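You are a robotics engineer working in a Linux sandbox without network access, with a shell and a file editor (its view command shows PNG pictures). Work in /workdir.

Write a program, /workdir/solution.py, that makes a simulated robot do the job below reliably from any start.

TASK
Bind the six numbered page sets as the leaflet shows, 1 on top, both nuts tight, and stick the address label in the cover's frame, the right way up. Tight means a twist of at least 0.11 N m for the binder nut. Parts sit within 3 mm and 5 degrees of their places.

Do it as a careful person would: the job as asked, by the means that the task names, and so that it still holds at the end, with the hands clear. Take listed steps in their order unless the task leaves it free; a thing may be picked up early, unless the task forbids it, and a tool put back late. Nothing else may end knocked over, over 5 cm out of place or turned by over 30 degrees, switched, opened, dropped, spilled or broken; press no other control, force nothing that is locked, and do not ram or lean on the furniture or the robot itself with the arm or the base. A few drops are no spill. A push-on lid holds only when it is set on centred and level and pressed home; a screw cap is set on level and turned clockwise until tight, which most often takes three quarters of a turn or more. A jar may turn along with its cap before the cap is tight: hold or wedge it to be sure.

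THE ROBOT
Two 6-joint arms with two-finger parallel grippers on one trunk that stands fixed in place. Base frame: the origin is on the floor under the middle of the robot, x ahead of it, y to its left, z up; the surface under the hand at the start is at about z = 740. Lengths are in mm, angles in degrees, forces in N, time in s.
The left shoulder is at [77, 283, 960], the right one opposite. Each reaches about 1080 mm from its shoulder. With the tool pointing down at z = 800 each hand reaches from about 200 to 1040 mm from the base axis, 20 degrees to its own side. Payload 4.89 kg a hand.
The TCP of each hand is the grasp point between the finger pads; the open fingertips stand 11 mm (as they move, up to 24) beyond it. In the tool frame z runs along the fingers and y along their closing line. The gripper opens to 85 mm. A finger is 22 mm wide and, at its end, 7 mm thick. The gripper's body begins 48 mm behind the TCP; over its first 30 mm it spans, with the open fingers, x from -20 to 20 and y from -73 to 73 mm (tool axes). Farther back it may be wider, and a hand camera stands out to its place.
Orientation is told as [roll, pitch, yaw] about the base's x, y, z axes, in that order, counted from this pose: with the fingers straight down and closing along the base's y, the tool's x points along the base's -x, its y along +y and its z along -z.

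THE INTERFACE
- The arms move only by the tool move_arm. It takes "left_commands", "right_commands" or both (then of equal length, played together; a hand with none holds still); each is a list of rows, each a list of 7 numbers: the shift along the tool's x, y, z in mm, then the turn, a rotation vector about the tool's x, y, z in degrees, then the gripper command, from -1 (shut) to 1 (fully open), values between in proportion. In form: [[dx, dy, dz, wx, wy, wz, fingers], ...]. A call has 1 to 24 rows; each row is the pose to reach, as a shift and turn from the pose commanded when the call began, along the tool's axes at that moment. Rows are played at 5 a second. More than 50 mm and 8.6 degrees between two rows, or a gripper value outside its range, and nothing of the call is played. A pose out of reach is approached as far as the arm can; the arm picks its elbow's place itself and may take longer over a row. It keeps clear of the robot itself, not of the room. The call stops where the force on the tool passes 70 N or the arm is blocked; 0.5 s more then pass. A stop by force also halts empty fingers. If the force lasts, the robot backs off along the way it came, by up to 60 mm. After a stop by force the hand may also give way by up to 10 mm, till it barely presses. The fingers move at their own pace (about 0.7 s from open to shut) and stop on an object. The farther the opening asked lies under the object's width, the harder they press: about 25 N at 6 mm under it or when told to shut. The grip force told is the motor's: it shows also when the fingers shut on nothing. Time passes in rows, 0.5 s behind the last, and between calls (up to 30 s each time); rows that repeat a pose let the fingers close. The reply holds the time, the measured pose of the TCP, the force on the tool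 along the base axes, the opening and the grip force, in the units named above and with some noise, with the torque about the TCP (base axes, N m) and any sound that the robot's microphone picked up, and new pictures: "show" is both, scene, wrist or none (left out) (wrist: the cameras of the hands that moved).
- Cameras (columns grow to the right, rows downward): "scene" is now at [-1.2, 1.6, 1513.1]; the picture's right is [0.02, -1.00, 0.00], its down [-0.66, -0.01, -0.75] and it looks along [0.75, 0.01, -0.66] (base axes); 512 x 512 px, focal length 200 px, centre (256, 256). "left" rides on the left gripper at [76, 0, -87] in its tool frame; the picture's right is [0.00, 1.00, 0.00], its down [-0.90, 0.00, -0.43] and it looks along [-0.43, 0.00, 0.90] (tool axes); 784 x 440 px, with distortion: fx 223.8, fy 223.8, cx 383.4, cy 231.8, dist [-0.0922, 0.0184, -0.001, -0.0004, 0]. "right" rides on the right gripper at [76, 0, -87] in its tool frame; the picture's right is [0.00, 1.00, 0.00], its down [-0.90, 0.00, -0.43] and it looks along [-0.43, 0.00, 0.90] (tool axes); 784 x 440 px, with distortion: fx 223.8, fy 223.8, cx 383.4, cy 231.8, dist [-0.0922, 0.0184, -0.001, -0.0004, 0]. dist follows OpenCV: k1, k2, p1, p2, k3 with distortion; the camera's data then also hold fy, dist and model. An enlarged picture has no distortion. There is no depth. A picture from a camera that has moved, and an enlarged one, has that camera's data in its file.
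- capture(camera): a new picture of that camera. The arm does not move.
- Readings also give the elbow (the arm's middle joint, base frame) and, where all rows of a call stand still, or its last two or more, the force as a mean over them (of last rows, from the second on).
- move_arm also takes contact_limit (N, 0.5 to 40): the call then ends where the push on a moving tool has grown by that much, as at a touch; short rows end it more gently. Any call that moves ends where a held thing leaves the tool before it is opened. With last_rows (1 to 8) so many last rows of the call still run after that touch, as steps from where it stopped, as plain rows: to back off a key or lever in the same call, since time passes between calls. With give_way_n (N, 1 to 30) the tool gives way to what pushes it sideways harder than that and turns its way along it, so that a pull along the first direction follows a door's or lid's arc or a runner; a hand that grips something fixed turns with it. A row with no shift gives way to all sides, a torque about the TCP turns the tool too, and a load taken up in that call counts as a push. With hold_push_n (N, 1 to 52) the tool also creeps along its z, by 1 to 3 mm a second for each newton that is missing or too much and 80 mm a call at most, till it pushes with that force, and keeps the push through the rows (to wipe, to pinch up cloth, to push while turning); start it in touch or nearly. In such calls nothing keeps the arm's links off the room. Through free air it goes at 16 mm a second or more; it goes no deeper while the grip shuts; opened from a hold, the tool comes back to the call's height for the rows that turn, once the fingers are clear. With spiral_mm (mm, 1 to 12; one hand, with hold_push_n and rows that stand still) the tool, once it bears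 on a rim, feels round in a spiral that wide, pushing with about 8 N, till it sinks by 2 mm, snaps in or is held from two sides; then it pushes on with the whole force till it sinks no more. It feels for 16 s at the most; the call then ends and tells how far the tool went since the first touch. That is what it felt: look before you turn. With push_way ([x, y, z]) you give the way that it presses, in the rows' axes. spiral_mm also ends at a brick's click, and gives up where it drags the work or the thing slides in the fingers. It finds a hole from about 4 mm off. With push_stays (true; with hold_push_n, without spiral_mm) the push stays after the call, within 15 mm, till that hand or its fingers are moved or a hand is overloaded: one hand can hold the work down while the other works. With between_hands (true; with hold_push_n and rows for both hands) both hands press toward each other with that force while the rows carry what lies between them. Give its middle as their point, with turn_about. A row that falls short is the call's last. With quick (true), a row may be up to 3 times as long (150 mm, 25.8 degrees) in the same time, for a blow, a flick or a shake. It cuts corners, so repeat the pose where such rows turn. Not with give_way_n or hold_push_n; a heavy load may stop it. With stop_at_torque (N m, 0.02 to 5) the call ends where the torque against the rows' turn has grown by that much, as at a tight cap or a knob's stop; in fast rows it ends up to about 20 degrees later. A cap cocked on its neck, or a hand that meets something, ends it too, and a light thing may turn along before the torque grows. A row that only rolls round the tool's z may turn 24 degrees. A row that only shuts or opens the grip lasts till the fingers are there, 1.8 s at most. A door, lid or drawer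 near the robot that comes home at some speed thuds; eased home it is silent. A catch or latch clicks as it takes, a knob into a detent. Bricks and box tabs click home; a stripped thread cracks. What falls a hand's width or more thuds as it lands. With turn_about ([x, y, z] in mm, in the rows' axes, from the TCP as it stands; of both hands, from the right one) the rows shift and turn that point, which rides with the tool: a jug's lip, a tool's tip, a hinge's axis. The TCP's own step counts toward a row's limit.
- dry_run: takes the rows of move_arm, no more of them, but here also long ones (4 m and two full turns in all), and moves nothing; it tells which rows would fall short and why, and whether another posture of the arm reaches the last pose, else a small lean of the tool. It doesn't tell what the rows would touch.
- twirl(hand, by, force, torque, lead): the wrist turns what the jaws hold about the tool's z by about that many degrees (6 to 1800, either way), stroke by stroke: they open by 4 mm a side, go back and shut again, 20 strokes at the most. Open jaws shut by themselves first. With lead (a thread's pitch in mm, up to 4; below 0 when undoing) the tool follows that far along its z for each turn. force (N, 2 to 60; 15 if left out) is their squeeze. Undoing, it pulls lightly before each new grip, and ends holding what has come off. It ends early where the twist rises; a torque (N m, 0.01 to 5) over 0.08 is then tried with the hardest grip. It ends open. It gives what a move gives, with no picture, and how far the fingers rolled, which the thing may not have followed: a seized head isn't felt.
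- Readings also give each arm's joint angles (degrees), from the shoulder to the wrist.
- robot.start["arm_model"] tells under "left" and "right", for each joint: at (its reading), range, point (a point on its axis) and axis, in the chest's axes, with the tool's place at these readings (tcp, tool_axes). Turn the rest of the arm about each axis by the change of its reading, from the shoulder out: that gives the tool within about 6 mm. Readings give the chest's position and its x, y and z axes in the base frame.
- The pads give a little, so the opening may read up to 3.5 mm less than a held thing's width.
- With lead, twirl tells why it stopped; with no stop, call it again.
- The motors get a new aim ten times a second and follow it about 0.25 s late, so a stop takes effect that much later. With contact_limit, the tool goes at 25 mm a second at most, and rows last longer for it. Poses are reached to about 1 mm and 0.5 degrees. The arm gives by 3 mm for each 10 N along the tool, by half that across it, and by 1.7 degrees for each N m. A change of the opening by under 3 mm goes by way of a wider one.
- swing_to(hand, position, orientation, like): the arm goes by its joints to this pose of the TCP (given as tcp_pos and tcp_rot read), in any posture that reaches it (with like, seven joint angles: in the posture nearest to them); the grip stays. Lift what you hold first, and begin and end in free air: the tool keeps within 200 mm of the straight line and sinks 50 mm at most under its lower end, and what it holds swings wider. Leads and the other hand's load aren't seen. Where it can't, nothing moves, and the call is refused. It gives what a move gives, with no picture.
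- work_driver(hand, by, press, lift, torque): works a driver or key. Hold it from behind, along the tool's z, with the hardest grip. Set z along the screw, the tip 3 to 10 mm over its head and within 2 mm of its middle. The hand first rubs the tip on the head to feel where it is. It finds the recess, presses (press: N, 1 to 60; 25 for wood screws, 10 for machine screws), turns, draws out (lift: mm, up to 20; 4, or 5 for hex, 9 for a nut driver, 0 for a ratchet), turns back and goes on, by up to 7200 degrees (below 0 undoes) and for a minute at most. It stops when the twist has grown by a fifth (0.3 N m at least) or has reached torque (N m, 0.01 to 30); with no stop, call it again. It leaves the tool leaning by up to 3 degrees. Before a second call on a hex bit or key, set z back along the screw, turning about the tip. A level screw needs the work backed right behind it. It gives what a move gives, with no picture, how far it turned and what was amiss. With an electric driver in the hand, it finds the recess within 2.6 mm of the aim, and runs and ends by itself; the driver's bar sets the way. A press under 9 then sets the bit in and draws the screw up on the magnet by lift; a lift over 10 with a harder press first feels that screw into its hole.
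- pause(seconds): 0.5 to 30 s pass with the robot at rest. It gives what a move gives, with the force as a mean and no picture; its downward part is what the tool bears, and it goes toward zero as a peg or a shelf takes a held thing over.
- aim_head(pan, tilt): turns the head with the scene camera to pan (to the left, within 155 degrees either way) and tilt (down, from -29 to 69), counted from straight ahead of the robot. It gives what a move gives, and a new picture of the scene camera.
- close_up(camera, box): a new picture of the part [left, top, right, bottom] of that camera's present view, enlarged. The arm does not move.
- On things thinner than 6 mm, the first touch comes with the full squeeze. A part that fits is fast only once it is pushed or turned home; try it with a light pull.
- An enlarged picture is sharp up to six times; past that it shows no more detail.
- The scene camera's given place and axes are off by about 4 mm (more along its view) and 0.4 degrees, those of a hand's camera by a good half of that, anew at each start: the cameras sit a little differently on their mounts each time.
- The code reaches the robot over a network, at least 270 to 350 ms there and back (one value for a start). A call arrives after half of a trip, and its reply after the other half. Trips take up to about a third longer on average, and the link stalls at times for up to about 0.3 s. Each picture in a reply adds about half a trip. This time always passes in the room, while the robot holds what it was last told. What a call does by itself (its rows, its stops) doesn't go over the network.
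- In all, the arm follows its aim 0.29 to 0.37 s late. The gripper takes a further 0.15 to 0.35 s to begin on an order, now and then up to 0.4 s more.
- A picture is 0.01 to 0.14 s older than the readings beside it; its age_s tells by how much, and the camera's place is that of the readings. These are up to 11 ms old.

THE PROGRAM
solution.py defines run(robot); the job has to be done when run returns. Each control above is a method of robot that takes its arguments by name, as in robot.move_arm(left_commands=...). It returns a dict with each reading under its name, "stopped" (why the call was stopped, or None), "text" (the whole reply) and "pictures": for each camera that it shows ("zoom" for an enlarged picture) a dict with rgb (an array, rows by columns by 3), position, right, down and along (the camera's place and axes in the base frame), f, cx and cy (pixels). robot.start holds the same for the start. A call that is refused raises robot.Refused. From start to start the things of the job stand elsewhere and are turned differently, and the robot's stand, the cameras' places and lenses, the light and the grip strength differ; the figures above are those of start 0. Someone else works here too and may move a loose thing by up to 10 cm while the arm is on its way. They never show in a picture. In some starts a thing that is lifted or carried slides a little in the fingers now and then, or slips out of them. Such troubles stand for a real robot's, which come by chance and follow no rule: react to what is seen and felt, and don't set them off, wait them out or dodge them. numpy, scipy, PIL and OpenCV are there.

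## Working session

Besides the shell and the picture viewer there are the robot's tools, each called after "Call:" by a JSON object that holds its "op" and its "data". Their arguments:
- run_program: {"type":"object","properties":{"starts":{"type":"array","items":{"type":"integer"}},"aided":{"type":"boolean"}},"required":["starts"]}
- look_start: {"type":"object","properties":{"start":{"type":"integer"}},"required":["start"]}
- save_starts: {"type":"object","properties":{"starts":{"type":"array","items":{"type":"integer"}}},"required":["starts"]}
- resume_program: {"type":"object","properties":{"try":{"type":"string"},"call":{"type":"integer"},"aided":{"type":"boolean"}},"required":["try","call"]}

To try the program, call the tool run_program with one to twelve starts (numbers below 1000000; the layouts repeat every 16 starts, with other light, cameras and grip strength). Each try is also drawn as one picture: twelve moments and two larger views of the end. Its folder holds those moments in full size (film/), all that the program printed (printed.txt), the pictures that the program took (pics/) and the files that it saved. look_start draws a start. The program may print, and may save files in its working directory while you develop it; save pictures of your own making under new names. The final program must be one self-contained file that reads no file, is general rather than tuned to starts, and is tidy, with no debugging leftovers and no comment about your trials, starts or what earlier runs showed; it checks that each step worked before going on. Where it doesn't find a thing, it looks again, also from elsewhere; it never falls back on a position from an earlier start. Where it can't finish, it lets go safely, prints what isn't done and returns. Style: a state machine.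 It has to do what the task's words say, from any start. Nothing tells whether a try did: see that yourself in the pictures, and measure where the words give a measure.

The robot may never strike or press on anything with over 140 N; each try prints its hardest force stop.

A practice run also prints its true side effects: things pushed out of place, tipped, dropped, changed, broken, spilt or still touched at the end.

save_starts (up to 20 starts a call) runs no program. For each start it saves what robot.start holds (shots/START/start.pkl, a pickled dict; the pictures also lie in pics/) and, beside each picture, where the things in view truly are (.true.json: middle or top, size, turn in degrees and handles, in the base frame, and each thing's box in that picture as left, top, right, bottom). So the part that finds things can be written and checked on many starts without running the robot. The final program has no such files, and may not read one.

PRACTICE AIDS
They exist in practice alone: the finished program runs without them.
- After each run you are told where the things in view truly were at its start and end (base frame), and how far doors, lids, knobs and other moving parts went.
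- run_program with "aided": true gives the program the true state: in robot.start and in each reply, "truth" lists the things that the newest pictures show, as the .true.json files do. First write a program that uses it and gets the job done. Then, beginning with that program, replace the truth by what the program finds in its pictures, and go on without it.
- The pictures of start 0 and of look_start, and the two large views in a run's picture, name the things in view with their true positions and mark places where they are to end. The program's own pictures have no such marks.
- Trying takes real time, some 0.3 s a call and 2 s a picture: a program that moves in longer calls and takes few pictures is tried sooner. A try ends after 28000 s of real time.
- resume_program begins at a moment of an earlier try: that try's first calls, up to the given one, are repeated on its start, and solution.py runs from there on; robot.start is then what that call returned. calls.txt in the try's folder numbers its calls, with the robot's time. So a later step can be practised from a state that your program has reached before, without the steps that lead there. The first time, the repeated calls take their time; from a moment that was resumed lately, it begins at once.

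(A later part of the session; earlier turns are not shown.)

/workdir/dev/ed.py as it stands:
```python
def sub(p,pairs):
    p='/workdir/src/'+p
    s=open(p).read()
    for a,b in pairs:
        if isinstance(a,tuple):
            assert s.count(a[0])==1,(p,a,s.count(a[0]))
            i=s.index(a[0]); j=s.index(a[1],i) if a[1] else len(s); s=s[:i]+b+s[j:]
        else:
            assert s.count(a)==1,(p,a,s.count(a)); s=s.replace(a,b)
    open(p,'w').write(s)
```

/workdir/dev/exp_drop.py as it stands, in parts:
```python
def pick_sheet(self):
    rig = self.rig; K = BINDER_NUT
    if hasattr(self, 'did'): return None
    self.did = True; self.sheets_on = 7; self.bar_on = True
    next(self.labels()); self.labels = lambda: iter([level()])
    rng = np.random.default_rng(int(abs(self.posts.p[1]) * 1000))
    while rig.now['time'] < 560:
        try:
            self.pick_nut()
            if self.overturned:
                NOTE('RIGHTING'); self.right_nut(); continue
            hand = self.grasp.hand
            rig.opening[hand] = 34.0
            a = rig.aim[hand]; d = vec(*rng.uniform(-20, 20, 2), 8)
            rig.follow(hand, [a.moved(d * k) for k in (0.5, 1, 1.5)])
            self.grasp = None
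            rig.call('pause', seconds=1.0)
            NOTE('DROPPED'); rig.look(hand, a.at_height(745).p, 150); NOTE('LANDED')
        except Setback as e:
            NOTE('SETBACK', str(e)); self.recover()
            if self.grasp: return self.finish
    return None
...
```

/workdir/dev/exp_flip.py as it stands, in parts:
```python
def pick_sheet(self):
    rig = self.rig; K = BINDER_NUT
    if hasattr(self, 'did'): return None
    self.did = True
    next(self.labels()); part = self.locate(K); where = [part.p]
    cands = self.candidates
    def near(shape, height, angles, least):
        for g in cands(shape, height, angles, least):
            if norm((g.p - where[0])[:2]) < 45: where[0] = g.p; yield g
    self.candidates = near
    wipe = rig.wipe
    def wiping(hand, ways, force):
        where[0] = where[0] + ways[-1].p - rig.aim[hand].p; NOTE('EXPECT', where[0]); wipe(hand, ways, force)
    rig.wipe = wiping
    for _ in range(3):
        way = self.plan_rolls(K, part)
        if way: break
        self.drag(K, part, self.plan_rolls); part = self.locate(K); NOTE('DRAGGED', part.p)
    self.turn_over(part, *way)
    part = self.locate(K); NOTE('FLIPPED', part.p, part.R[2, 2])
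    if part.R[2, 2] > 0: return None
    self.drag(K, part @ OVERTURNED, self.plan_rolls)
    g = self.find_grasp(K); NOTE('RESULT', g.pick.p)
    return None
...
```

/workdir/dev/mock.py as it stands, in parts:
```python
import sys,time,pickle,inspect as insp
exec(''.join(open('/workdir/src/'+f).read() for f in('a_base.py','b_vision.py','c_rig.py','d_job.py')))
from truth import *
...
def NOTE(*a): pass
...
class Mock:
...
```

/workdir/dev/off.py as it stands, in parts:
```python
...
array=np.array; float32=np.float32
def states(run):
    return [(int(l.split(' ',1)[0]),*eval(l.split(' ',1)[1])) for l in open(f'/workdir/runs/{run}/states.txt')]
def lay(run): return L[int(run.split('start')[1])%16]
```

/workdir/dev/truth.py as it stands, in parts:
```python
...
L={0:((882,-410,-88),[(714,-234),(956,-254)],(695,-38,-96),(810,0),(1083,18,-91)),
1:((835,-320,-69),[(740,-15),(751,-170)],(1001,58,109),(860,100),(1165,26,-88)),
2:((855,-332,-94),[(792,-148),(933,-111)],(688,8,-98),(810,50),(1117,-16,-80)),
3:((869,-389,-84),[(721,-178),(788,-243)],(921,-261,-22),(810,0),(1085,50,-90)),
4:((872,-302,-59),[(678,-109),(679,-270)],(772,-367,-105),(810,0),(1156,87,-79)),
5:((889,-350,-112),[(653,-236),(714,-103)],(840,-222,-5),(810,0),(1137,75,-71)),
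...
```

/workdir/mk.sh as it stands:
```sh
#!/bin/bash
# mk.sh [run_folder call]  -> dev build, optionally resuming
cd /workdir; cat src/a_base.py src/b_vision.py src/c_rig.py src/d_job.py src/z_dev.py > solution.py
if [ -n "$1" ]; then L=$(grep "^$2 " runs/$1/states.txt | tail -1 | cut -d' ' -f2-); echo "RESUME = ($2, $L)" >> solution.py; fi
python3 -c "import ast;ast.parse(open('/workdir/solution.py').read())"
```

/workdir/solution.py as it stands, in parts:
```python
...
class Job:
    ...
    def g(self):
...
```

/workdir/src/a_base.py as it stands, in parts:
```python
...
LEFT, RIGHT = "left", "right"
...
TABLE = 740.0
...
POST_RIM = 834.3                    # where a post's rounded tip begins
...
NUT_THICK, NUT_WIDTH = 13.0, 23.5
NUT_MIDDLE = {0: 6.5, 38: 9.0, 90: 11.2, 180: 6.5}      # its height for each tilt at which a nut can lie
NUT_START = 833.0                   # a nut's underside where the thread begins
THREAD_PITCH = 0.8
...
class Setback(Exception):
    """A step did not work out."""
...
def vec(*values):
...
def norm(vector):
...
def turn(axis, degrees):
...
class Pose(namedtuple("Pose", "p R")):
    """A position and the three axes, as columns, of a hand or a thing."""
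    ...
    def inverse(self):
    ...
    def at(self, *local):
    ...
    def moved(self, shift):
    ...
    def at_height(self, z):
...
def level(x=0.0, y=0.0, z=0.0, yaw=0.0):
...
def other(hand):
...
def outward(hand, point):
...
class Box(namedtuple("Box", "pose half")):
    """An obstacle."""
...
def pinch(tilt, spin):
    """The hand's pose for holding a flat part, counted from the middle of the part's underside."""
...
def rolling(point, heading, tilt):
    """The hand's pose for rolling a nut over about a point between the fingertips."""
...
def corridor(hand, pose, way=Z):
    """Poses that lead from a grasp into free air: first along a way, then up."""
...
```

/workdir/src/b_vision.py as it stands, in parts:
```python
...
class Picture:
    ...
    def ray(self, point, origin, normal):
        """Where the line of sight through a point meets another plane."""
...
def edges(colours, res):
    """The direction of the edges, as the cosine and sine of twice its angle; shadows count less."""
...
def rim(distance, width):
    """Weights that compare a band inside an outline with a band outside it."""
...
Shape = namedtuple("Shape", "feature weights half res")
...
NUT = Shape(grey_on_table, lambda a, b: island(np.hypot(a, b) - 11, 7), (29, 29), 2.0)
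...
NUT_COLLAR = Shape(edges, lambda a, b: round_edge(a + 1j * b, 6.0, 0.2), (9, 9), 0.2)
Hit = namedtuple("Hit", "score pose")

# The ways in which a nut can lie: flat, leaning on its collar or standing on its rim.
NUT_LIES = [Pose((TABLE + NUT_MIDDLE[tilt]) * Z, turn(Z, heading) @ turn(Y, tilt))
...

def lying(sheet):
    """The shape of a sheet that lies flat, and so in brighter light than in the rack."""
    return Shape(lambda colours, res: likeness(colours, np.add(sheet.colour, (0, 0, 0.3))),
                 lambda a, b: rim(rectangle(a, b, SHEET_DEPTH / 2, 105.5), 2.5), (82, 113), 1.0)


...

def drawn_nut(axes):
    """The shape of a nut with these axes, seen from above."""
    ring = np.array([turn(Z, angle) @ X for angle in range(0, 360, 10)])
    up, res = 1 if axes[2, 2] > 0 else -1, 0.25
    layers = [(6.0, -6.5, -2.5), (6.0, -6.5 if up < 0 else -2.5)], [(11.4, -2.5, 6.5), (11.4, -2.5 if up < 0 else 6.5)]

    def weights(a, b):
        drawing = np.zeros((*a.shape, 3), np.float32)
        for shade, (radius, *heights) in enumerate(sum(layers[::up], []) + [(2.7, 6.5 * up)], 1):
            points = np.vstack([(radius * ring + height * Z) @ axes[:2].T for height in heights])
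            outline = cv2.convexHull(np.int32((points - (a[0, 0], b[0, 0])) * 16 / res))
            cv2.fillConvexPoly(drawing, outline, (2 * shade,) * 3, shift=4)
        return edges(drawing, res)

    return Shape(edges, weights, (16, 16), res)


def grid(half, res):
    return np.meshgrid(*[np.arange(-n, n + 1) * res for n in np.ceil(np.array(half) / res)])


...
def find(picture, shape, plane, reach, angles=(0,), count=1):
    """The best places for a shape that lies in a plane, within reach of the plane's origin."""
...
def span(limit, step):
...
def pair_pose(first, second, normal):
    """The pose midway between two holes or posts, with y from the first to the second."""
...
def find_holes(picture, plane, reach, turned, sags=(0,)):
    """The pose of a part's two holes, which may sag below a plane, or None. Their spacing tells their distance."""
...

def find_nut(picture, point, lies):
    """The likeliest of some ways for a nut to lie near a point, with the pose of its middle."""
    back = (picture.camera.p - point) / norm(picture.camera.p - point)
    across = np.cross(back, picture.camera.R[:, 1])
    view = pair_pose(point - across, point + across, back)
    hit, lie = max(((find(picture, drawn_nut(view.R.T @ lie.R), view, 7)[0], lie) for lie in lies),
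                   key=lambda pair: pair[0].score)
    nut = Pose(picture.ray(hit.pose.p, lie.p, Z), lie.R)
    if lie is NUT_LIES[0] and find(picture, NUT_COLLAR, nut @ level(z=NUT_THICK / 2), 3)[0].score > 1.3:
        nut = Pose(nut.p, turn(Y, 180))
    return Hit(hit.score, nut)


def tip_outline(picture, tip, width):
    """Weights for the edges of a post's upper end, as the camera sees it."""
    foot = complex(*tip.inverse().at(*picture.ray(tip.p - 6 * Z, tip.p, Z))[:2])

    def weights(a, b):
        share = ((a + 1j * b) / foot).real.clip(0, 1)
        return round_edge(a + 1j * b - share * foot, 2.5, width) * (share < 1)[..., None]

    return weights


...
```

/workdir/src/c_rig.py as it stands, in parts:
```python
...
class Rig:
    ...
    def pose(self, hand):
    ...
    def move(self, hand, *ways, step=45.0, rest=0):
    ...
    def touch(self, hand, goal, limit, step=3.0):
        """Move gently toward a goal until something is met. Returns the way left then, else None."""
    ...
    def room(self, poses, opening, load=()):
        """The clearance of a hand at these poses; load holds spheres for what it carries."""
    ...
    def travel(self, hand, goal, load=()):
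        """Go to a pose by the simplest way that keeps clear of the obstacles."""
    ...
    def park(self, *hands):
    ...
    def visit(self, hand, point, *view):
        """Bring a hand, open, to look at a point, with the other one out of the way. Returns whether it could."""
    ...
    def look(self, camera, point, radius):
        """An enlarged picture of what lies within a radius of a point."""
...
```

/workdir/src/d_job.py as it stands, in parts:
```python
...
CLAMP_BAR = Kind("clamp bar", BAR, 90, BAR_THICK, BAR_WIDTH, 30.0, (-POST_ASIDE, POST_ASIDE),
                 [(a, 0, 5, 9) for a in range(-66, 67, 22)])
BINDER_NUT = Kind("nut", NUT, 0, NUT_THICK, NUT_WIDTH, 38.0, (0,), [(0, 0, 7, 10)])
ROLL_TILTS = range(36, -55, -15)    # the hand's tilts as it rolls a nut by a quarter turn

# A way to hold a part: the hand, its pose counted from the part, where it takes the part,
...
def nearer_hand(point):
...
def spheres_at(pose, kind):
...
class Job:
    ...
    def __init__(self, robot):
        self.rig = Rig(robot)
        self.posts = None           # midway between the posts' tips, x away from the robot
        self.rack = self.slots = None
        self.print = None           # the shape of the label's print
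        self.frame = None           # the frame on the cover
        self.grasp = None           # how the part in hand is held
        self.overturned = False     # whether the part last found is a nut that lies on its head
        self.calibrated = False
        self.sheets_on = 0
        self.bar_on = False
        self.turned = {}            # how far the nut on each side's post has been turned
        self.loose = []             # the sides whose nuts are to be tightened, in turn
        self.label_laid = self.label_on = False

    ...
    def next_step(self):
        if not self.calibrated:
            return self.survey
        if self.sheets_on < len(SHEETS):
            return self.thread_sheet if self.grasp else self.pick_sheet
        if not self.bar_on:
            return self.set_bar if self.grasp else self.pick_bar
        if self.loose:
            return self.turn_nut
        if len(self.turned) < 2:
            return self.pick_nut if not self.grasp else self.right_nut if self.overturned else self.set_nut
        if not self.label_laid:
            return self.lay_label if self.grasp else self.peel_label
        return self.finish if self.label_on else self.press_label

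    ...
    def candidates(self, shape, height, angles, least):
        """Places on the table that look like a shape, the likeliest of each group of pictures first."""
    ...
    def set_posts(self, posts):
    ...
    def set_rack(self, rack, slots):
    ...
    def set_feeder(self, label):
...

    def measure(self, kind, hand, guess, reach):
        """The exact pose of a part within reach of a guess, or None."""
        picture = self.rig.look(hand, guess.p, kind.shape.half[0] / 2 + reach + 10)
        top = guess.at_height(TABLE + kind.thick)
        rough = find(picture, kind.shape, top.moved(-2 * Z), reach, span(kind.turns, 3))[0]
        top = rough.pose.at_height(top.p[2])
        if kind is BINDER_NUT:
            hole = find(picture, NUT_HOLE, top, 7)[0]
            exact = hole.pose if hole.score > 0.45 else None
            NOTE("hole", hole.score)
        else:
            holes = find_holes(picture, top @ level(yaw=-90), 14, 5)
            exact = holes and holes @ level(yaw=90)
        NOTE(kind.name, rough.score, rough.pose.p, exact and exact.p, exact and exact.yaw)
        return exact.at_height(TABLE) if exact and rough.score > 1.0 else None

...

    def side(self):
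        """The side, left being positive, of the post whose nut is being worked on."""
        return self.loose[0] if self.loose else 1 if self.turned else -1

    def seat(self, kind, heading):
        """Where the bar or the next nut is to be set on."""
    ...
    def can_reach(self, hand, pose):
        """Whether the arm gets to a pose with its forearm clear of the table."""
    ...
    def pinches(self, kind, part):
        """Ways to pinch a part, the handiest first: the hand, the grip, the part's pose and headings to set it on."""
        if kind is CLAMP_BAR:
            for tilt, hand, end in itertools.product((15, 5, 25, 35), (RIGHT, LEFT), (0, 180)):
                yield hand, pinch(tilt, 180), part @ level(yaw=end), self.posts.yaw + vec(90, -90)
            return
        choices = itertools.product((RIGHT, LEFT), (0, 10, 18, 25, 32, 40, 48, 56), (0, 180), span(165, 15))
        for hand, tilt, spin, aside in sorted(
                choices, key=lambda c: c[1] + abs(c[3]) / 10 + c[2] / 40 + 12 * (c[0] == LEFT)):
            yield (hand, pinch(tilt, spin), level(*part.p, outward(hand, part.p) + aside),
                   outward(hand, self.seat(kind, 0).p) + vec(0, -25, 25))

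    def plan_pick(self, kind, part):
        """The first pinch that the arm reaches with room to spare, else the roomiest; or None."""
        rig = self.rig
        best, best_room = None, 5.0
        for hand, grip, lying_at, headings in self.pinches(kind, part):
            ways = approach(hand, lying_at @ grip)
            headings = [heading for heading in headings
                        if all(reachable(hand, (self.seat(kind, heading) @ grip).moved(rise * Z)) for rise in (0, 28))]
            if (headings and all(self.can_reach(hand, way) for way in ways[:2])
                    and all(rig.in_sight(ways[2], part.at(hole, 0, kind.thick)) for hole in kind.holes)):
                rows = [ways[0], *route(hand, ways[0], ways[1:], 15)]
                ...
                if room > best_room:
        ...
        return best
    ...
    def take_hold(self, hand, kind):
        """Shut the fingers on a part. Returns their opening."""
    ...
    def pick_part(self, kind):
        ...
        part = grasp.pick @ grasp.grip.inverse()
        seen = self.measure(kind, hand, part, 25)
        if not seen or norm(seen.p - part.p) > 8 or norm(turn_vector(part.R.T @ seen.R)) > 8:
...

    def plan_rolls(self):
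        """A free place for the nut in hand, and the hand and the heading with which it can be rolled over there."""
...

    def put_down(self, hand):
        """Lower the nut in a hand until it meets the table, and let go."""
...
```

View /tmp/rim.png

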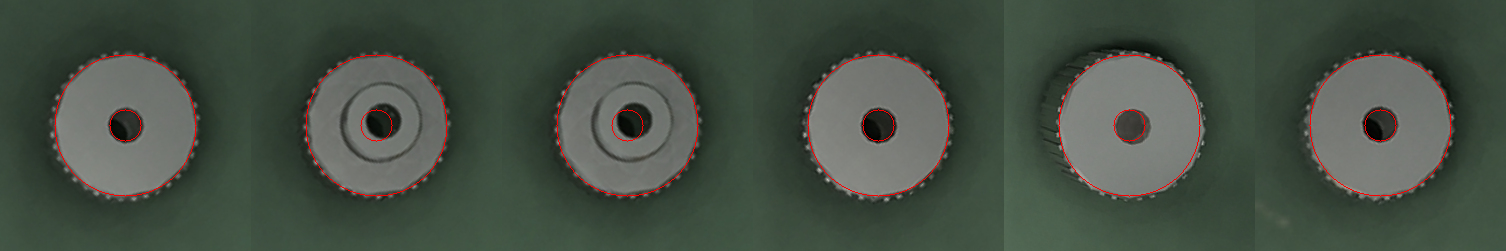

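```bash
cd /workdir/dev; sed -i 's/(11\.4, -2\.5/(11.7, -2.5/g; s/\[(2\.7, 6\.5 \* up)\]/[(2.9, 6.5 * up)]/' ../src/b_vision.py
sed -i "s/\*eval(l.split(' ',1)\[1\])/*eval(__import__('re').sub(r'<function .*? at 0x[0-9a-f]+>','None',l.split(' ',1)[1]))/" off.py
(timeout 570 python3 t51.py '037*' '044*' > /tmp/a.txt 2>&1 & timeout 570 python3 t51.py '045*' '039*' > /tmp/b.txt 2>&1; wait); python3 t52.py | cut -c1-200
```

```text
210
[]
1st 109 score [0.    0.546 1.41 ] dtrue [ 1.   5.8 14.6] dhole [ 1.   5.6 13.7]
   /037_start16 1st el 77 rough 1.99 score 1.51 tilt 0 true 0 dhole 1.7 dtrue 2.2
   /037_start16 1st el 77 rough 1.87 score 1.39 tilt 0 true 0 dhole 1.5 dtrue 2.3
   044_start112 1st el 76 rough 1.97 score 1.37 tilt 0 true 0 dhole 2.3 dtrue 2.1
   044_start112 1st el 75 rough 1.87 score 1.11 tilt 180 true 180 dhole 3.3 dtrue 4.3
   044_start112 1st el 75 rough 1.87 score 1.08 tilt 38 true 180 dhole 1.4 dtrue 1.0
   044_start112 1st el 76 rough 1.90 score 1.39 tilt 0 true 0 dhole 2.5 dtrue 2.8
   045_start136 1st el 76 rough 1.87 score 1.08 tilt 180 true 180 dhole 1.5 dtrue 1.9
   045_start136 1st el 76 rough 1.86 score 1.06 tilt 180 true 180 dhole 1.5 dtrue 1.8
   045_start139 1st el 77 rough 1.51 score 0.96 tilt 180 true 180 dhole 0.5 dtrue 0.9
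   045_start140 1st el 75 rough 1.85 score 1.08 tilt 180 true 180 dhole 1.4 dtrue 1.6
   /039_start49 1st el 34 rough 1.96 score 0.00 tilt 38 true 0 dhole 13.7 dtrue 14.6
   /039_start49 1st el 52 rough 1.97 score 0.27 tilt 38 true 0 dhole 6.0 dtrue 6.8
   /039_start55 1st el 46 rough 1.95 score 0.00 tilt 38 true 0 dhole 13.4 dtrue 12.9
   /039_start55 1st el 53 rough 1.96 score 0.00 tilt 90 true 0 dhole 9.8 dtrue 9.7
   /039_start77 1st el 36 rough 1.96 score 0.00 tilt 38 true 0 dhole 11.9 dtrue 11.8
   /039_start77 1st el 65 rough 1.96 score 0.00 tilt 0 true 0 dhole 11.9 dtrue 12.0
2nd 94 score [0.    0.208 1.67 ] dtrue [ 1.3   9.31 15.6 ] dhole [ 0.9  10.25 16.2 ]
   /037_start40 2nd el 54 rough 2.00 score 1.71 tilt 0 true 0 dhole 1.4 dtrue 2.3
   045_start133 2nd el 64 rough 2.00 score 1.65 tilt 0 true 0 dhole 1.3 dtrue 2.1
   045_start133 2nd el 63 rough 1.88 score 1.62 tilt 0 true 0 dhole 1.4 dtrue 2.3
   045_start134 2nd el 53 rough 1.44 score 1.68 tilt 0 true 0 dhole 1.3 dtrue 2.7
   045_start134 2nd el 53 rough 1.92 score 1.61 tilt 0 true 0 dhole 1.5 dtrue 2.5
   045_start139 2nd el 54 rough 1.92 score 1.66 tilt 0 true 0 dhole 1.2 dtrue 2.2
   /039_start49 2nd el 45 rough 2.00 score 0.32 tilt 0 true 0 dhole 10.9 dtrue 11.0
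   /039_start49 2nd el 46 rough 2.00 score -0.00 tilt 0 true 0 dhole 16.2 dtrue 15.6
   /039_start50 2nd el 54 rough 2.00 score 1.75 tilt 0 true 0 dhole 1.7 dtrue 2.5
   /039_start50 2nd el 54 rough 1.99 score 1.70 tilt 0 true 0 dhole 2.0 dtrue 2.1
   /039_start55 2nd el 46 rough 2.00 score 0.00 tilt 0 true 0 dhole 16.0 dtrue 15.3
   /039_start55 2nd el 48 rough 2.00 score 0.00 tilt 0 true 0 dhole 13.3 dtrue 12.9
   /039_start56 2nd el 53 rough 2.00 score 1.66 tilt 0 true 0 dhole 1.5 dtrue 2.6
   /039_start77 2nd el 39 rough 2.00 score 0.00 tilt 0 true 0 dhole 8.3 dtrue 8.4
   /039_start77 2nd el 73 rough 2.00 score -0.00 tilt 0 true 0 dhole 11.6 dtrue 12.3
false:
   044_start118 1st el 76 rough 1.59 score 0.60 tilt 90
   044_start121 1st el 77 rough 1.48 score 0.95 tilt 90
   044_start121 1st el 71 rough 1.51 score 0.60 tilt 90
   045_start130 1st el 76 rough 1.56 score 0.58 tilt 90
   045_start130 1st el 76 rough 1.64 score 0.70 tilt 90
   045_start130 1st el 60 rough 1.64 score 0.72 tilt 38
   045_start130 1st el 61 rough 1.65 score 0.70 tilt 90
```

```bash
cd /workdir/dev; cat > e4.py <<'E'
from ed import sub
sub('a_base.py',[
('NUT_MIDDLE = {0: 6.5, 38: 9.0, 90: 11.2, 180: 6.5}      # its height for each tilt at which a nut can lie\n',''),
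])
sub('b_vision.py',[
(('# The ways in which a nut can lie','\n\ndef lying('),
'''# The ways in which a nut can lie: upright, overturned, leaning on its collar or standing on its rim.
Lie = namedtuple("Lie", "tilt heading height")
NUT_LIES = ([Lie(0, 0, 6.5), Lie(180, 0, 6.5)] + [Lie(38, heading, 9.0) for heading in range(0, 360, 20)]
            + [Lie(90, heading, 11.2) for heading in range(0, 360, 15)])
'''),
(('def drawn_nut(axes):','def grid('),
'''def drawn_nut(axes):
    """The shape of a nut with these axes, seen from above."""
    up, res = 1 if axes[2, 2] > 0 else -1, 0.25
    ring = np.array([turn(Z, angle) @ X for angle in range(0, 360, 10)])
    circles = [(radius * ring + height * Z) @ axes[:2].T
               for radius, height in ((6, -6.5), (6, -2.5), (11.4, -2.5), (11.4, 6.5))[::up] + ((2.7, 6.5 * up),)]

    def weights(a, b):
        drawing = np.zeros((*a.shape, 3), np.float32)
        for shade, (first, last) in enumerate(((0, 2), (1, 2), (2, 4), (3, 4), (4, 5)), 1):
            corners = np.int32((np.vstack(circles[first:last]) - (a[0, 0], b[0, 0])) * 16 / res)
            cv2.fillConvexPoly(drawing, cv2.convexHull(corners), (2 * shade,) * 3, shift=4)
        return edges(drawing, res)

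    return Shape(edges, weights, (16, 16), res)


'''),
(('def find_nut(','def tip_outline('),
'''def find_nut(picture, point, lies):
    """The middle of a nut near a point and the likeliest of some ways for it to lie, or None."""
    back = (picture.camera.p - point) / norm(picture.camera.p - point)
    across = np.cross(back, picture.camera.R[:, 1])
    view = pair_pose(point - across, point + across, back)
    hits = {lie: find(picture, drawn_nut(view.R.T @ turn(Z, lie.heading) @ turn(Y, lie.tilt)), view, 7)[0]
            for lie in lies}
    lie = max(lies, key=lambda lie: hits[lie].score)
    NOTE("lie", lie, hits[lie].score)
    if hits[lie].score < 0.8:
        return None
    middle = picture.ray(hits[lie].pose.p, (TABLE + lie.height) * Z, Z)
    if lie in NUT_LIES[:2] and len(lies) > 1:
        NOTE("collar", find(picture, NUT_COLLAR, level(*middle[:2], TABLE + NUT_THICK), 3)[0].score)
        lie = NUT_LIES[find(picture, NUT_COLLAR, level(*middle[:2], TABLE + NUT_THICK), 3)[0].score > 1.3]
    return middle, lie


'''),
])
sub('d_job.py',[
('ROLL_TILTS = range(36, -55, -15)    # the hand\'s tilts as it rolls a nut by a quarter turn\n',''),
('''        self.overturned = False     # whether the part last found is a nut that lies on its head
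''','''        self.lie = NUT_LIES[0]      # how the nut last found lies
'''),
('self.right_nut if self.overturned else','self.right_nut if self.lie.tilt else'),
(('    def measure(self, kind, hand, guess, reach):','    def side(self):'),
'''    def measure(self, kind, hand, guess, reach, lies):
        """The exact pose of a part within reach of a guess, or None. For a nut it notes which of the lies it has."""
        picture = self.rig.look(hand, guess.p, kind.shape.half[0] / 2 + reach + 10)
        rough = find(picture, kind.shape, guess.at_height(TABLE + kind.thick - 2), reach, span(kind.turns, 3))[0]
        NOTE(kind.name, rough.score, rough.pose.p)
        if rough.score < 1.0:
            return None
        if kind is CLAMP_BAR:
            holes = find_holes(picture, rough.pose @ level(z=2, yaw=-90), 14, 5)
            return holes and holes.at_height(TABLE) @ level(yaw=90)
        found = find_nut(picture, rough.pose.p, lies)
        if not found:
            return None
        middle, self.lie = found
        NOTE("found", middle, self.lie)
        return level(*middle[:2], TABLE, guess.yaw)

    def locate(self, kind):
        """Search the table for a part, and make sure of it with a close look."""
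        for guess in self.candidates(kind.shape, TABLE + 0.7 * kind.thick, span(kind.turns, 3), 1.22):
            hand = nearer_hand(guess.p)
            for view in ((-150, 220, 27), (0, 220, 9)):
                part = self.rig.visit(hand, guess.p, *view) and self.measure(kind, hand, guess, 45, NUT_LIES)
                if part:
                    return part
        raise Setback(f"the {kind.name} is not to be found")

'''),
(('''        choices = itertools.product((RIGHT, LEFT), (0, 10, 18''','    def plan_pick('),
'''        choices = itertools.product((RIGHT, LEFT), (0, 10, 18, 25, 32, 40, 48, 56), (0, 180), span(165, 15))
        for hand, tilt, spin, aside in sorted(
                choices, key=lambda c: c[1] + abs(c[3]) / 10 + c[2] / 40 + 12 * (c[0] == LEFT)):
            heading = outward(hand, part.p) + aside
            if self.lie.tilt % 180 == 0 or abs(math.remainder(heading - self.lie.heading, 180)) <= 7.5:
                yield (hand, pinch(tilt, spin), level(*part.p, heading),
                       outward(hand, self.seat(kind, 0).p) + vec(0, -25, 25))

'''),
('seen = self.measure(kind, hand, part, 25)','seen = self.measure(kind, hand, part, 25, [self.lie])'),
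(('    def plan_rolls(self):','    def put_down('),
'''    def plan_rolls(self, tilts):
        """Where to put down the nut in hand, and the hand and the heading with which it can be rolled over there."""
        rig = self.rig
        carrier, grip, pick, _ = self.grasp
        leaning = self.lie.heading - (pick @ grip.inverse()).yaw

        def feasible(hand, poses):
            return all(self.can_reach(hand, pose) for pose in poses) and rig.room(poses, BINDER_NUT.opening) > 12

        for aside, ahead in itertools.product(sorted(span(400, 80), key=abs), (-130, -170, -210)):
            point = self.posts.at_height(TABLE).at(ahead, aside, 0)
            for hand, heading in itertools.product((RIGHT, LEFT), range(0, 360, 15)):
                place = level(*point, outward(carrier, point) if self.lie.tilt == 180 else heading + 180 - leaning)
                if (feasible(hand, [rolling(point + up * Z, heading, tilt) for up in (10, 70) for tilt in tilts])
                        and feasible(carrier, corridor(carrier, place @ grip))):
                    if find(rig.look("scene", point, 200), NUT, place.moved(9 * Z), 50)[0].score < 1.22:
                        return place, hand, heading
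                    break
        raise Setback("there is no room to turn the nut over")

    def right_nut(self):
        """Put a nut that is not upright down in the open, and roll it onto its collar, a quarter turn at a time."""
        rig, lie = self.rig, self.lie
        carrier, grip = self.grasp[:2]
        roll = min(lie.tilt, 90)
        tilts = roll * np.linspace(0.4, -0.6, 7)
        rig.park(carrier)
        place, hand, heading = self.plan_rolls(tilts)
        NOTE("rolls", place.p, place.yaw, hand, heading)
        ways = corridor(carrier, place @ grip)
        rig.travel(carrier, ways[3], spheres_at(grip.inverse(), BINDER_NUT))
        rig.move(carrier, ways[2], ways[1])
        self.put_down(carrier)
        rig.move(carrier, *ways[1:4])
        rig.park(other(hand))
        rig.opening[hand] = BINDER_NUT.opening
        rig.travel(hand, rolling(place.p + 70 * Z, heading, tilts[0]))
        for back, height in ((3.2, lie.height), (9.6, NUT_LIES[-1].height))[:lie.tilt // roll]:
            point = level(*place.p, heading).at(-back, 0, height + 3.3)
            rig.move(hand, rolling(point + 14 * Z, heading, tilts[0]))
            rig.touch(hand, rolling(point, heading, tilts[0]), 5)
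            self.take_hold(hand, BINDER_NUT)
            rig.move(hand, *[rolling(point + 30 * Z, heading, tilt) for tilt in tilts])
            self.put_down(hand)
            rig.move(hand, *[rolling(point + 60 * Z, heading, tilt) for tilt in tilts[::-1]])
        return self.pick_nut

'''),
])
E
python3 e4.py
cat > t48.py <<'E'
from off import *
import mock,time
Job=mock.Job; rng=np.random.default_rng(1)
for n in map(int,sys.argv[1:]):
    lab,nuts,bar,B,lf=L[n]; m=mock.Mock(n); j=m.job=Job(m); rig=j.rig; ML=mock.level
    j.sheets_on=7; j.bar_on=True; j.set_posts(ML(B[0]+62,B[1],POST_RIM)); j.set_rack(ML(B[0]-120,B[1]+290,800),[0]); j.set_feeder(ML(lab[0],lab[1],816,lab[2]+90))
    rig.obstacles['leaflet']=mock.Box(ML(lf[0],lf[1],740,lf[2]+90)@ML(-96)@mock.Pose(vec(60,0,128),turn(Y,20)),vec(15,215,145))
    out=[]; K=mock.BINDER_NUT
    for k,p in enumerate(nuts):
      for lie in (NUT_LIES[rng.integers(2,20)],NUT_LIES[rng.integers(20,44)],NUT_LIES[rng.integers(20,44)]):
        t=time.time(); j.lie=lie; j.grasp=j.plan_pick(K,ML(*p,740)); rig.look=lambda *a:None
        mock.find=lambda pic,sh,pl,r:[Hit(2 if np.abs(pl.p[:2]-nuts[1-k]).max()<55 else 0,pl)]
        if not j.grasp: ok='nopick'
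        else:
          try: pl,h,hd=j.plan_rolls(min(lie.tilt,90)*np.linspace(.4,-.6,7)); ok=f'{j.grasp.hand[0]}{h[0]}{hd}'
          except mock.Setback: ok='NONE'
        out.append(f'{lie.tilt}:{ok}({time.time()-t:.0f})')
    print(n,*out,flush=True)
E
(timeout 500 python3 t48.py 0 1 2 3 4 5 6 7 & timeout 500 python3 t48.py 8 9 10 11 12 13 14 15; wait)
```

```text
0 38:rr15(3) 90:rr120(2) 90:rr120(2) 38:rr30(3) 90:rr120(1) 90:rr120(2)
8 38:rr30(4) 90:lr300(3) 90:rr120(2) 38:rr120(4) 90:nopick(0) 90:rr120(2)
1 38:rr15(3) 90:rr120(2) 90:rr120(1) 38:lr0(2) 90:lr165(2) 90:lr90(2)
9 38:rr15(2) 90:rr120(1) 90:rr120(2) 38:rr15(2) 90:rr120(2) 90:rr120(2)
2 38:rr120(3) 90:rr120(2) 90:rr120(2) 38:rr30(3) 90:rr120(2) 90:nopick(0)
10 38:rr15(2) 90:rr120(2) 90:rr120(2) 38:rr15(2) 90:rr120(2) 90:rr120(2)
3 38:rr30(2) 90:rr120(2) 90:rr120(2) 38:rr15(2) 90:rr120(2) 90:rr120(2)
11 38:rr75(3) 90:rr150(2) 90:rr150(2) 38:rr15(2) 90:rr150(2) 90:rr150(1)
12 38:rr75(2) 90:rr120(2) 90:rr120(1) 38:nopick(0) 90:rr120(2) 90:nopick(0)
4 38:rr30(3) 90:rr120(2) 90:lr120(2) 38:rr15(3) 90:rr30(3) 90:rr30(3)
13 38:rr75(2) 90:rr120(2) 90:nopick(0) 38:rr30(2) 90:rr120(2) 90:rr120(2)
5 38:rr15(2) 90:rr120(1) 90:rr120(1) 38:rr120(2) 90:nopick(0) 90:nopick(0)
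6 38:nopick(0) 90:rr120(1) 90:nopick(0) 38:rr15(2) 90:nopick(0) 90:rr120(2)
14 38:rr75(2) 90:rr120(2) 90:rr120(2) 38:rr75(2) 90:NONE(5) 90:rr120(2)
7 38:rr120(3) 90:rr150(2) 90:rr330(3) 38:rr120(3) 90:rr150(2) 90:nopick(0)
15 38:rr30(2) 90:rr120(2) 90:rr120(2) 38:rr15(2) 90:rr120(2) 90:rr120(2)
```

```bash
cd /workdir; sed -i 's/if self.overturned:/if self.lie.tilt:/; s/< 560/< 700/' dev/exp_drop.py; python3 - <<'E'
p='/workdir/dev/exp_drop.py'; s=open(p).read()
s=s.replace("    while rig.now['time'] < 700:","    bad = 0\n    while rig.now['time'] < 700 and bad < 4:").replace("NOTE('SETBACK', str(e));","bad += 1; NOTE('SETBACK', str(e));")
s=s.replace("    rng =","""    cands = self.candidates
    def odd_first(shape, height, angles, least):
        yield from cands(shape, height, angles, least) if shape is not NUT else sorted(itertools.islice(cands(shape, height, angles, least), 3), key=lambda g: norm(g.p[:2] - last[0][:2]))
    last = [vec(800, -200, 0)]; self.candidates = odd_first
    rng =""").replace("NOTE('DROPPED');","last[0] = a.p; NOTE('DROPPED');").replace("self.right_nut(); continue","self.right_nut(); last[0] = rig.pose(RIGHT).p; continue")
open(p,'w').write(s)
E
./mk.sh; cat dev/exp_drop.py >> solution.py; cat dev/exp_drop.py
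```

```text
def pick_sheet(self):
    rig = self.rig; K = BINDER_NUT
    if hasattr(self, 'did'): return None
    self.did = True; self.sheets_on = 7; self.bar_on = True
    next(self.labels()); self.labels = lambda: iter([level()])
    cands = self.candidates
    def odd_first(shape, height, angles, least):
        yield from cands(shape, height, angles, least) if shape is not NUT else sorted(itertools.islice(cands(shape, height, angles, least), 3), key=lambda g: norm(g.p[:2] - last[0][:2]))
    last = [vec(800, -200, 0)]; self.candidates = odd_first
    rng = np.random.default_rng(int(abs(self.posts.p[1]) * 1000))
    bad = 0
    while rig.now['time'] < 700 and bad < 4:
        try:
            self.pick_nut()
            if self.lie.tilt:
                NOTE('RIGHTING'); self.right_nut(); last[0] = rig.pose(RIGHT).p; continue
            hand = self.grasp.hand
            rig.opening[hand] = 34.0
            a = rig.aim[hand]; d = vec(*rng.uniform(-20, 20, 2), 8)
            rig.follow(hand, [a.moved(d * k) for k in (0.5, 1, 1.5)])
            self.grasp = None
            rig.call('pause', seconds=1.0)
            last[0] = a.p; NOTE('DROPPED'); rig.look(hand, a.at_height(745).p, 150); NOTE('LANDED')
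        except Setback as e:
            bad += 1; NOTE('SETBACK', str(e)); self.recover()
            if self.grasp: return self.finish
    return None
Job.pick_sheet = pick_sheet
```

Call:
{"op": "run_program", "data": {"starts": [144,147,148,149,153,155,158,159], "aided": true}}

```text
start 144: the program ran to its end; ended at 681 s after 367 calls; force stops 0; side effects: none; picture: runs/046_start144/film.png
truly, at the start (base frame, mm): red page set middle [755.0, 290.0, 839.0], turned -90.0 degrees; orange page set middle [857.0, 290.0, 851.0], turned -90.0 degrees; yellow page set middle [687.0, 290.0, 831.0], turned -90.0 degrees; green page set middle [823.0, 290.0, 847.0], turned -90.0 degrees; blue page set middle [721.0, 290.0, 835.0], turned -90.0 degrees; purple page set middle [789.0, 290.0, 843.0], turned -90.0 degrees; front cover middle [891.0, 290.0, 846.0], turned -90.0 degrees; address label middle [883.0, -410.0, 815.0], turned -88.0 degrees; clamp bar middle [695.0, -38.0, 744.0], turned -96.0 degrees; binder nut middle [956.0, -253.0, 746.0], turned -116.0 degrees; binder nut middle [714.0, -234.0, 746.0], turned 123.0 degrees; post binder middle [810.0, 0.0, 818.0], turned -90.0 degrees
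truly, at the end (base frame, mm): red page set middle [755.0, 290.0, 839.0], turned -90.0 degrees; orange page set middle [857.0, 290.0, 851.0], turned -90.0 degrees; yellow page set middle [687.0, 290.0, 831.0], turned -90.0 degrees; green page set middle [823.0, 290.0, 847.0], turned -90.0 degrees; blue page set middle [721.0, 290.0, 835.0], turned -90.0 degrees; purple page set middle [789.0, 290.0, 843.0], turned -90.0 degrees; front cover middle [891.0, 290.0, 846.0], turned -90.0 degrees; address label middle [883.0, -410.0, 815.0], turned -88.0 degrees; clamp bar middle [695.0, -38.0, 744.0], turned -96.0 degrees; binder nut middle [826.0, -357.0, 751.0], turned 8.0 degrees; binder nut middle [850.0, -216.0, 751.0], turned -176.0 degrees; post binder middle [810.0, 0.0, 818.0], turned -90.0 degrees; leaflet middle [1083.0, 19.0, 873.0], turned -91.0 degrees
Not done: nut, nut, label

start 147: the program ran to its end; ended at 516 s after 254 calls; force stops 0; side effects: pb nut0 on the floor; picture: runs/046_start147/film.png
truly, at the start (base frame, mm): red page set middle [755.0, 290.0, 839.0], turned -90.0 degrees; orange page set middle [857.0, 290.0, 851.0], turned -90.0 degrees; yellow page set middle [687.0, 290.0, 831.0], turned -90.0 degrees; green page set middle [823.0, 290.0, 847.0], turned -90.0 degrees; blue page set middle [721.0, 290.0, 835.0], turned -90.0 degrees; purple page set middle [789.0, 290.0, 843.0], turned -90.0 degrees; front cover middle [891.0, 290.0, 846.0], turned -90.0 degrees; address label middle [869.0, -389.0, 815.0], turned -84.0 degrees; clamp bar middle [921.0, -261.0, 744.0], turned -22.0 degrees; binder nut middle [721.0, -178.0, 746.0], turned 172.0 degrees; binder nut middle [788.0, -243.0, 746.0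], turned 129.0 degrees; post binder middle [810.0, 0.0, 818.0], turned -90.0 degrees
truly, at the end (base frame, mm): red page set middle [755.0, 290.0, 839.0], turned -90.0 degrees; orange page set middle [857.0, 290.0, 851.0], turned -90.0 degrees; yellow page set middle [687.0, 290.0, 831.0], turned -90.0 degrees; green page set middle [823.0, 290.0, 847.0], turned -90.0 degrees; blue page set middle [721.0, 290.0, 835.0], turned -90.0 degrees; purple page set middle [789.0, 290.0, 843.0], turned -90.0 degrees; front cover middle [891.0, 290.0, 846.0], turned -90.0 degrees; address label middle [869.0, -389.0, 815.0], turned -84.0 degrees; clamp bar middle [921.0, -261.0, 744.0], turned -22.0 degrees; binder nut middle [-715.0, -144.0, 6.0], turned -15.0 degrees; binder nut middle [667.0, -176.0, 751.0], turned 19.0 degrees; label feeder middle [918.0, -384.0, 777.0], turned -84.0 degrees; post binder middle [810.0, 0.0, 818.0], turned -90.0 degrees; leaflet middle [1085.0, 50.0, 873.0], turned -90.0 degrees
Not done: nut, nut, label

start 148: the program ran to its end; ended at 267 s after 155 calls; force stops 0; side effects: pb nut0 on the floor; picture: runs/046_start148/film.png
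truly, at the start (base frame, mm): red page set middle [755.0, 290.0, 839.0], turned -90.0 degrees; orange page set middle [857.0, 290.0, 851.0], turned -90.0 degrees; yellow page set middle [687.0, 290.0, 831.0], turned -90.0 degrees; green page set middle [823.0, 290.0, 847.0], turned -90.0 degrees; blue page set middle [721.0, 290.0, 835.0], turned -90.0 degrees; purple page set middle [789.0, 290.0, 843.0], turned -90.0 degrees; front cover middle [891.0, 290.0, 846.0], turned -90.0 degrees; address label middle [872.0, -301.0, 815.0], turned -59.0 degrees; clamp bar middle [772.0, -366.0, 744.0], turned -105.0 degrees; binder nut middle [679.0, -270.0, 746.0], turned 58.0 degrees; binder nut middle [678.0, -109.0, 746.0], turned 84.0 degrees; post binder middle [810.0, 0.0, 818.0], turned -90.0 degrees
truly, at the end (base frame, mm): red page set middle [755.0, 290.0, 839.0], turned -90.0 degrees; orange page set middle [857.0, 290.0, 851.0], turned -90.0 degrees; yellow page set middle [687.0, 290.0, 831.0], turned -90.0 degrees; green page set middle [823.0, 290.0, 847.0], turned -90.0 degrees; blue page set middle [721.0, 290.0, 835.0], turned -90.0 degrees; purple page set middle [789.0, 290.0, 843.0], turned -90.0 degrees; front cover middle [891.0, 290.0, 846.0], turned -90.0 degrees; address label middle [872.0, -301.0, 815.0], turned -59.0 degrees; clamp bar middle [772.0, -366.0, 744.0], turned -105.0 degrees; binder nut middle [278.0, -83.0, 6.0], turned 22.0 degrees; binder nut middle [678.0, -109.0, 746.0], turned 84.0 degrees; label feeder middle [914.0, -276.0, 777.0], turned -59.0 degrees; post binder middle [810.0, 0.0, 818.0], turned -90.0 degrees
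Not done: nut, nut, label

start 149: the program ran to its end; ended at 447 s after 228 calls; force stops 0; side effects: pb nut1 on the floor; picture: runs/046_start149/film.png
truly, at the start (base frame, mm): red page set middle [755.0, 290.0, 839.0], turned -90.0 degrees; orange page set middle [857.0, 290.0, 851.0], turned -90.0 degrees; yellow page set middle [687.0, 290.0, 831.0], turned -90.0 degrees; green page set middle [823.0, 290.0, 847.0], turned -90.0 degrees; blue page set middle [721.0, 290.0, 835.0], turned -90.0 degrees; purple page set middle [789.0, 290.0, 843.0], turned -90.0 degrees; front cover middle [891.0, 290.0, 846.0], turned -90.0 degrees; address label middle [889.0, -350.0, 815.0], turned -112.0 degrees; clamp bar middle [840.0, -222.0, 744.0], turned -5.0 degrees; binder nut middle [714.0, -103.0, 746.0], turned -109.0 degrees; binder nut middle [653.0, -236.0, 746.0], turned 125.0 degrees; post binder middle [810.0, 0.0, 818.0], turned -90.0 degrees
truly, at the end (base frame, mm): red page set middle [755.0, 290.0, 839.0], turned -90.0 degrees; orange page set middle [857.0, 290.0, 851.0], turned -90.0 degrees; yellow page set middle [687.0, 290.0, 831.0], turned -90.0 degrees; green page set middle [823.0, 290.0, 847.0], turned -90.0 degrees; blue page set middle [721.0, 290.0, 835.0], turned -90.0 degrees; purple page set middle [789.0, 290.0, 843.0], turned -90.0 degrees; front cover middle [891.0, 290.0, 846.0], turned -90.0 degrees; address label middle [889.0, -350.0, 815.0], turned -112.0 degrees; clamp bar middle [840.0, -222.0, 744.0], turned -5.0 degrees; binder nut middle [765.0, -33.0, 751.0], turned -104.0 degrees; binder nut middle [1156.0, -605.0, 6.0], turned -144.0 degrees; label feeder middle [934.0, -369.0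, 777.0], turned -112.0 degrees; post binder middle [810.0, 0.0, 818.0], turned -90.0 degrees; leaflet middle [1137.0, 75.0, 873.0], turned -71.0 degrees
The part has slipped out of the fingers.
Not done: nut, nut, label

start 153: the program ran to its end; ended at 317 s after 175 calls; force stops 0; side effects: none; picture: runs/046_start153/film.png
truly, at the start (base frame, mm): red page set middle [755.0, 290.0, 839.0], turned -90.0 degrees; orange page set middle [857.0, 290.0, 851.0], turned -90.0 degrees; yellow page set middle [687.0, 290.0, 831.0], turned -90.0 degrees; green page set middle [823.0, 290.0, 847.0], turned -90.0 degrees; blue page set middle [721.0, 290.0, 835.0], turned -90.0 degrees; purple page set middle [789.0, 290.0, 843.0], turned -90.0 degrees; front cover middle [891.0, 290.0, 846.0], turned -90.0 degrees; address label middle [874.0, -375.0, 815.0], turned -105.0 degrees; clamp bar middle [712.0, -232.0, 744.0], turned 72.0 degrees; binder nut middle [816.0, -231.0, 746.0], turned -80.0 degrees; binder nut middle [752.0, -390.0, 746.0], turned -8.0 degrees; post binder middle [810.0, 0.0, 818.0], turned -90.0 degrees
truly, at the end (base frame, mm): 
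Not done: nut, nut, label

start 155: the program ran to its end; ended at 733 s after 376 calls; force stops 0; side effects: pb nut0 on the floor; picture: runs/046_start155/film.png
truly, at the start (base frame, mm): red page set middle [805.0, 240.0, 839.0], turned -90.0 degrees; orange page set middle [907.0, 240.0, 851.0], turned -90.0 degrees; yellow page set middle [737.0, 240.0, 831.0], turned -90.0 degrees; green page set middle [873.0, 240.0, 847.0], turned -90.0 degrees; blue page set middle [771.0, 240.0, 835.0], turned -90.0 degrees; purple page set middle [839.0, 240.0, 843.0], turned -90.0 degrees; front cover middle [941.0, 240.0, 846.0], turned -90.0 degrees; address label middle [751.0, -423.0, 815.0], turned -68.0 degrees; clamp bar middle [940.0, -258.0, 744.0], turned -20.0 degrees; binder nut middle [722.0, -149.0, 746.0], turned -34.0 degrees; binder nut middle [788.0, -271.0, 746.0], turned 89.0 degrees
truly, at the end (base frame, mm): red page set middle [805.0, 240.0, 839.0], turned -90.0 degrees; orange page set middle [907.0, 240.0, 851.0], turned -90.0 degrees; yellow page set middle [737.0, 240.0, 831.0], turned -90.0 degrees; green page set middle [873.0, 240.0, 847.0], turned -90.0 degrees; blue page set middle [771.0, 240.0, 835.0], turned -90.0 degrees; purple page set middle [839.0, 240.0, 843.0], turned -90.0 degrees; front cover middle [941.0, 240.0, 846.0], turned -90.0 degrees; address label middle [751.0, -423.0, 815.0], turned -68.0 degrees; clamp bar middle [940.0, -258.0, 744.0], turned -20.0 degrees; binder nut middle [372.0, 877.0, 6.0], turned 88.0 degrees; binder nut middle [702.0, -127.0, 751.0], turned 160.0 degrees; label feeder middle [797.0, -404.0, 777.0], turned -68.0 degrees; post binder middle [860.0, -50.0,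 818.0], turned -90.0 degrees; leaflet middle [1203.0, 7.0, 873.0], turned -101.0 degrees
Not done: nut, nut, label

start 158: the program ran to its end; ended at 702 s after 351 calls; force stops 0; side effects: pb nut0 on the floor; pb nut1 on the floor; picture: runs/046_start158/film.png
truly, at the start (base frame, mm): red page set middle [805.0, 190.0, 839.0], turned -90.0 degrees; orange page set middle [907.0, 190.0, 851.0], turned -90.0 degrees; yellow page set middle [737.0, 190.0, 831.0], turned -90.0 degrees; green page set middle [873.0, 190.0, 847.0], turned -90.0 degrees; blue page set middle [771.0, 190.0, 835.0], turned -90.0 degrees; purple page set middle [839.0, 190.0, 843.0], turned -90.0 degrees; front cover middle [941.0, 190.0, 846.0], turned -90.0 degrees; address label middle [724.0, -498.0, 815.0], turned -78.0 degrees; clamp bar middle [945.0, -340.0, 744.0], turned 67.0 degrees; binder nut middle [702.0, -345.0, 746.0], turned 89.0 degrees; binder nut middle [806.0, -264.0, 746.0], turned -93.0 degrees; post binder middle [860.0, -100.0, 818.0], turned -90.0 degrees
truly, at the end (base frame, mm): red page set middle [805.0, 190.0, 839.0], turned -90.0 degrees; orange page set middle [907.0, 190.0, 851.0], turned -90.0 degrees; yellow page set middle [737.0, 190.0, 831.0], turned -90.0 degrees; green page set middle [873.0, 190.0, 847.0], turned -90.0 degrees; blue page set middle [771.0, 190.0, 835.0], turned -90.0 degrees; purple page set middle [839.0, 190.0, 843.0], turned -90.0 degrees; front cover middle [941.0, 190.0, 846.0], turned -90.0 degrees; clamp bar middle [945.0, -340.0, 744.0], turned 67.0 degrees; binder nut middle [354.0, 221.0, 6.0], turned -19.0 degrees; binder nut middle [128.0, 196.0, 6.0], turned -43.0 degrees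; post binder middle [860.0, -100.0, 818.0], turned -90.0 degrees; label feeder middle [771.0, -488.0, 777.0], turned -78.0 degrees; leaflet middle [1165.0, -19.0, 873.0], turned -70.0 degrees
Not done: nut, nut, label

start 159: the program ran to its end; ended at 332 s after 175 calls; force stops 0; side effects: none; picture: runs/046_start159/film.png
truly, at the start (base frame, mm): red page set middle [755.0, 190.0, 839.0], turned -90.0 degrees; orange page set middle [857.0, 190.0, 851.0], turned -90.0 degrees; yellow page set middle [687.0, 190.0, 831.0], turned -90.0 degrees; green page set middle [823.0, 190.0, 847.0], turned -90.0 degrees; blue page set middle [721.0, 190.0, 835.0], turned -90.0 degrees; purple page set middle [789.0, 190.0, 843.0], turned -90.0 degrees; front cover middle [891.0, 190.0, 846.0], turned -90.0 degrees; address label middle [846.0, -418.0, 815.0], turned -75.0 degrees; clamp bar middle [707.0, -574.0, 744.0], turned -107.0 degrees; binder nut middle [771.0, -440.0, 746.0], turned -177.0 degrees; binder nut middle [771.0, -379.0, 746.0], turned 120.0 degrees; label feeder middle [894.0, -405.0, 777.0], turned -75.0 degrees; post binder middle [810.0, -100.0, 818.0], turned -90.0 degrees
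truly, at the end (base frame, mm): red page set middle [755.0, 190.0, 839.0], turned -90.0 degrees; orange page set middle [857.0, 190.0, 851.0], turned -90.0 degrees; yellow page set middle [687.0, 190.0, 831.0], turned -90.0 degrees; green page set middle [823.0, 190.0, 847.0], turned -90.0 degrees; blue page set middle [721.0, 190.0, 835.0], turned -90.0 degrees; purple page set middle [789.0, 190.0, 843.0], turned -90.0 degrees; front cover middle [891.0, 190.0, 846.0], turned -90.0 degrees; address label middle [846.0, -418.0, 815.0], turned -75.0 degrees; clamp bar middle [707.0, -574.0, 744.0], turned -107.0 degrees; binder nut middle [707.0, -331.0, 746.0], turned 76.0 degrees; binder nut middle [636.0, -236.0, 746.0], turned 127.0 degrees; label feeder middle [894.0, -405.0, 777.0], turned -75.0 degrees; post binder middle [810.0, -100.0, 818.0], turned -90.0 degrees
The part has slipped out of the fingers.
Not done: nut, nut, label
```

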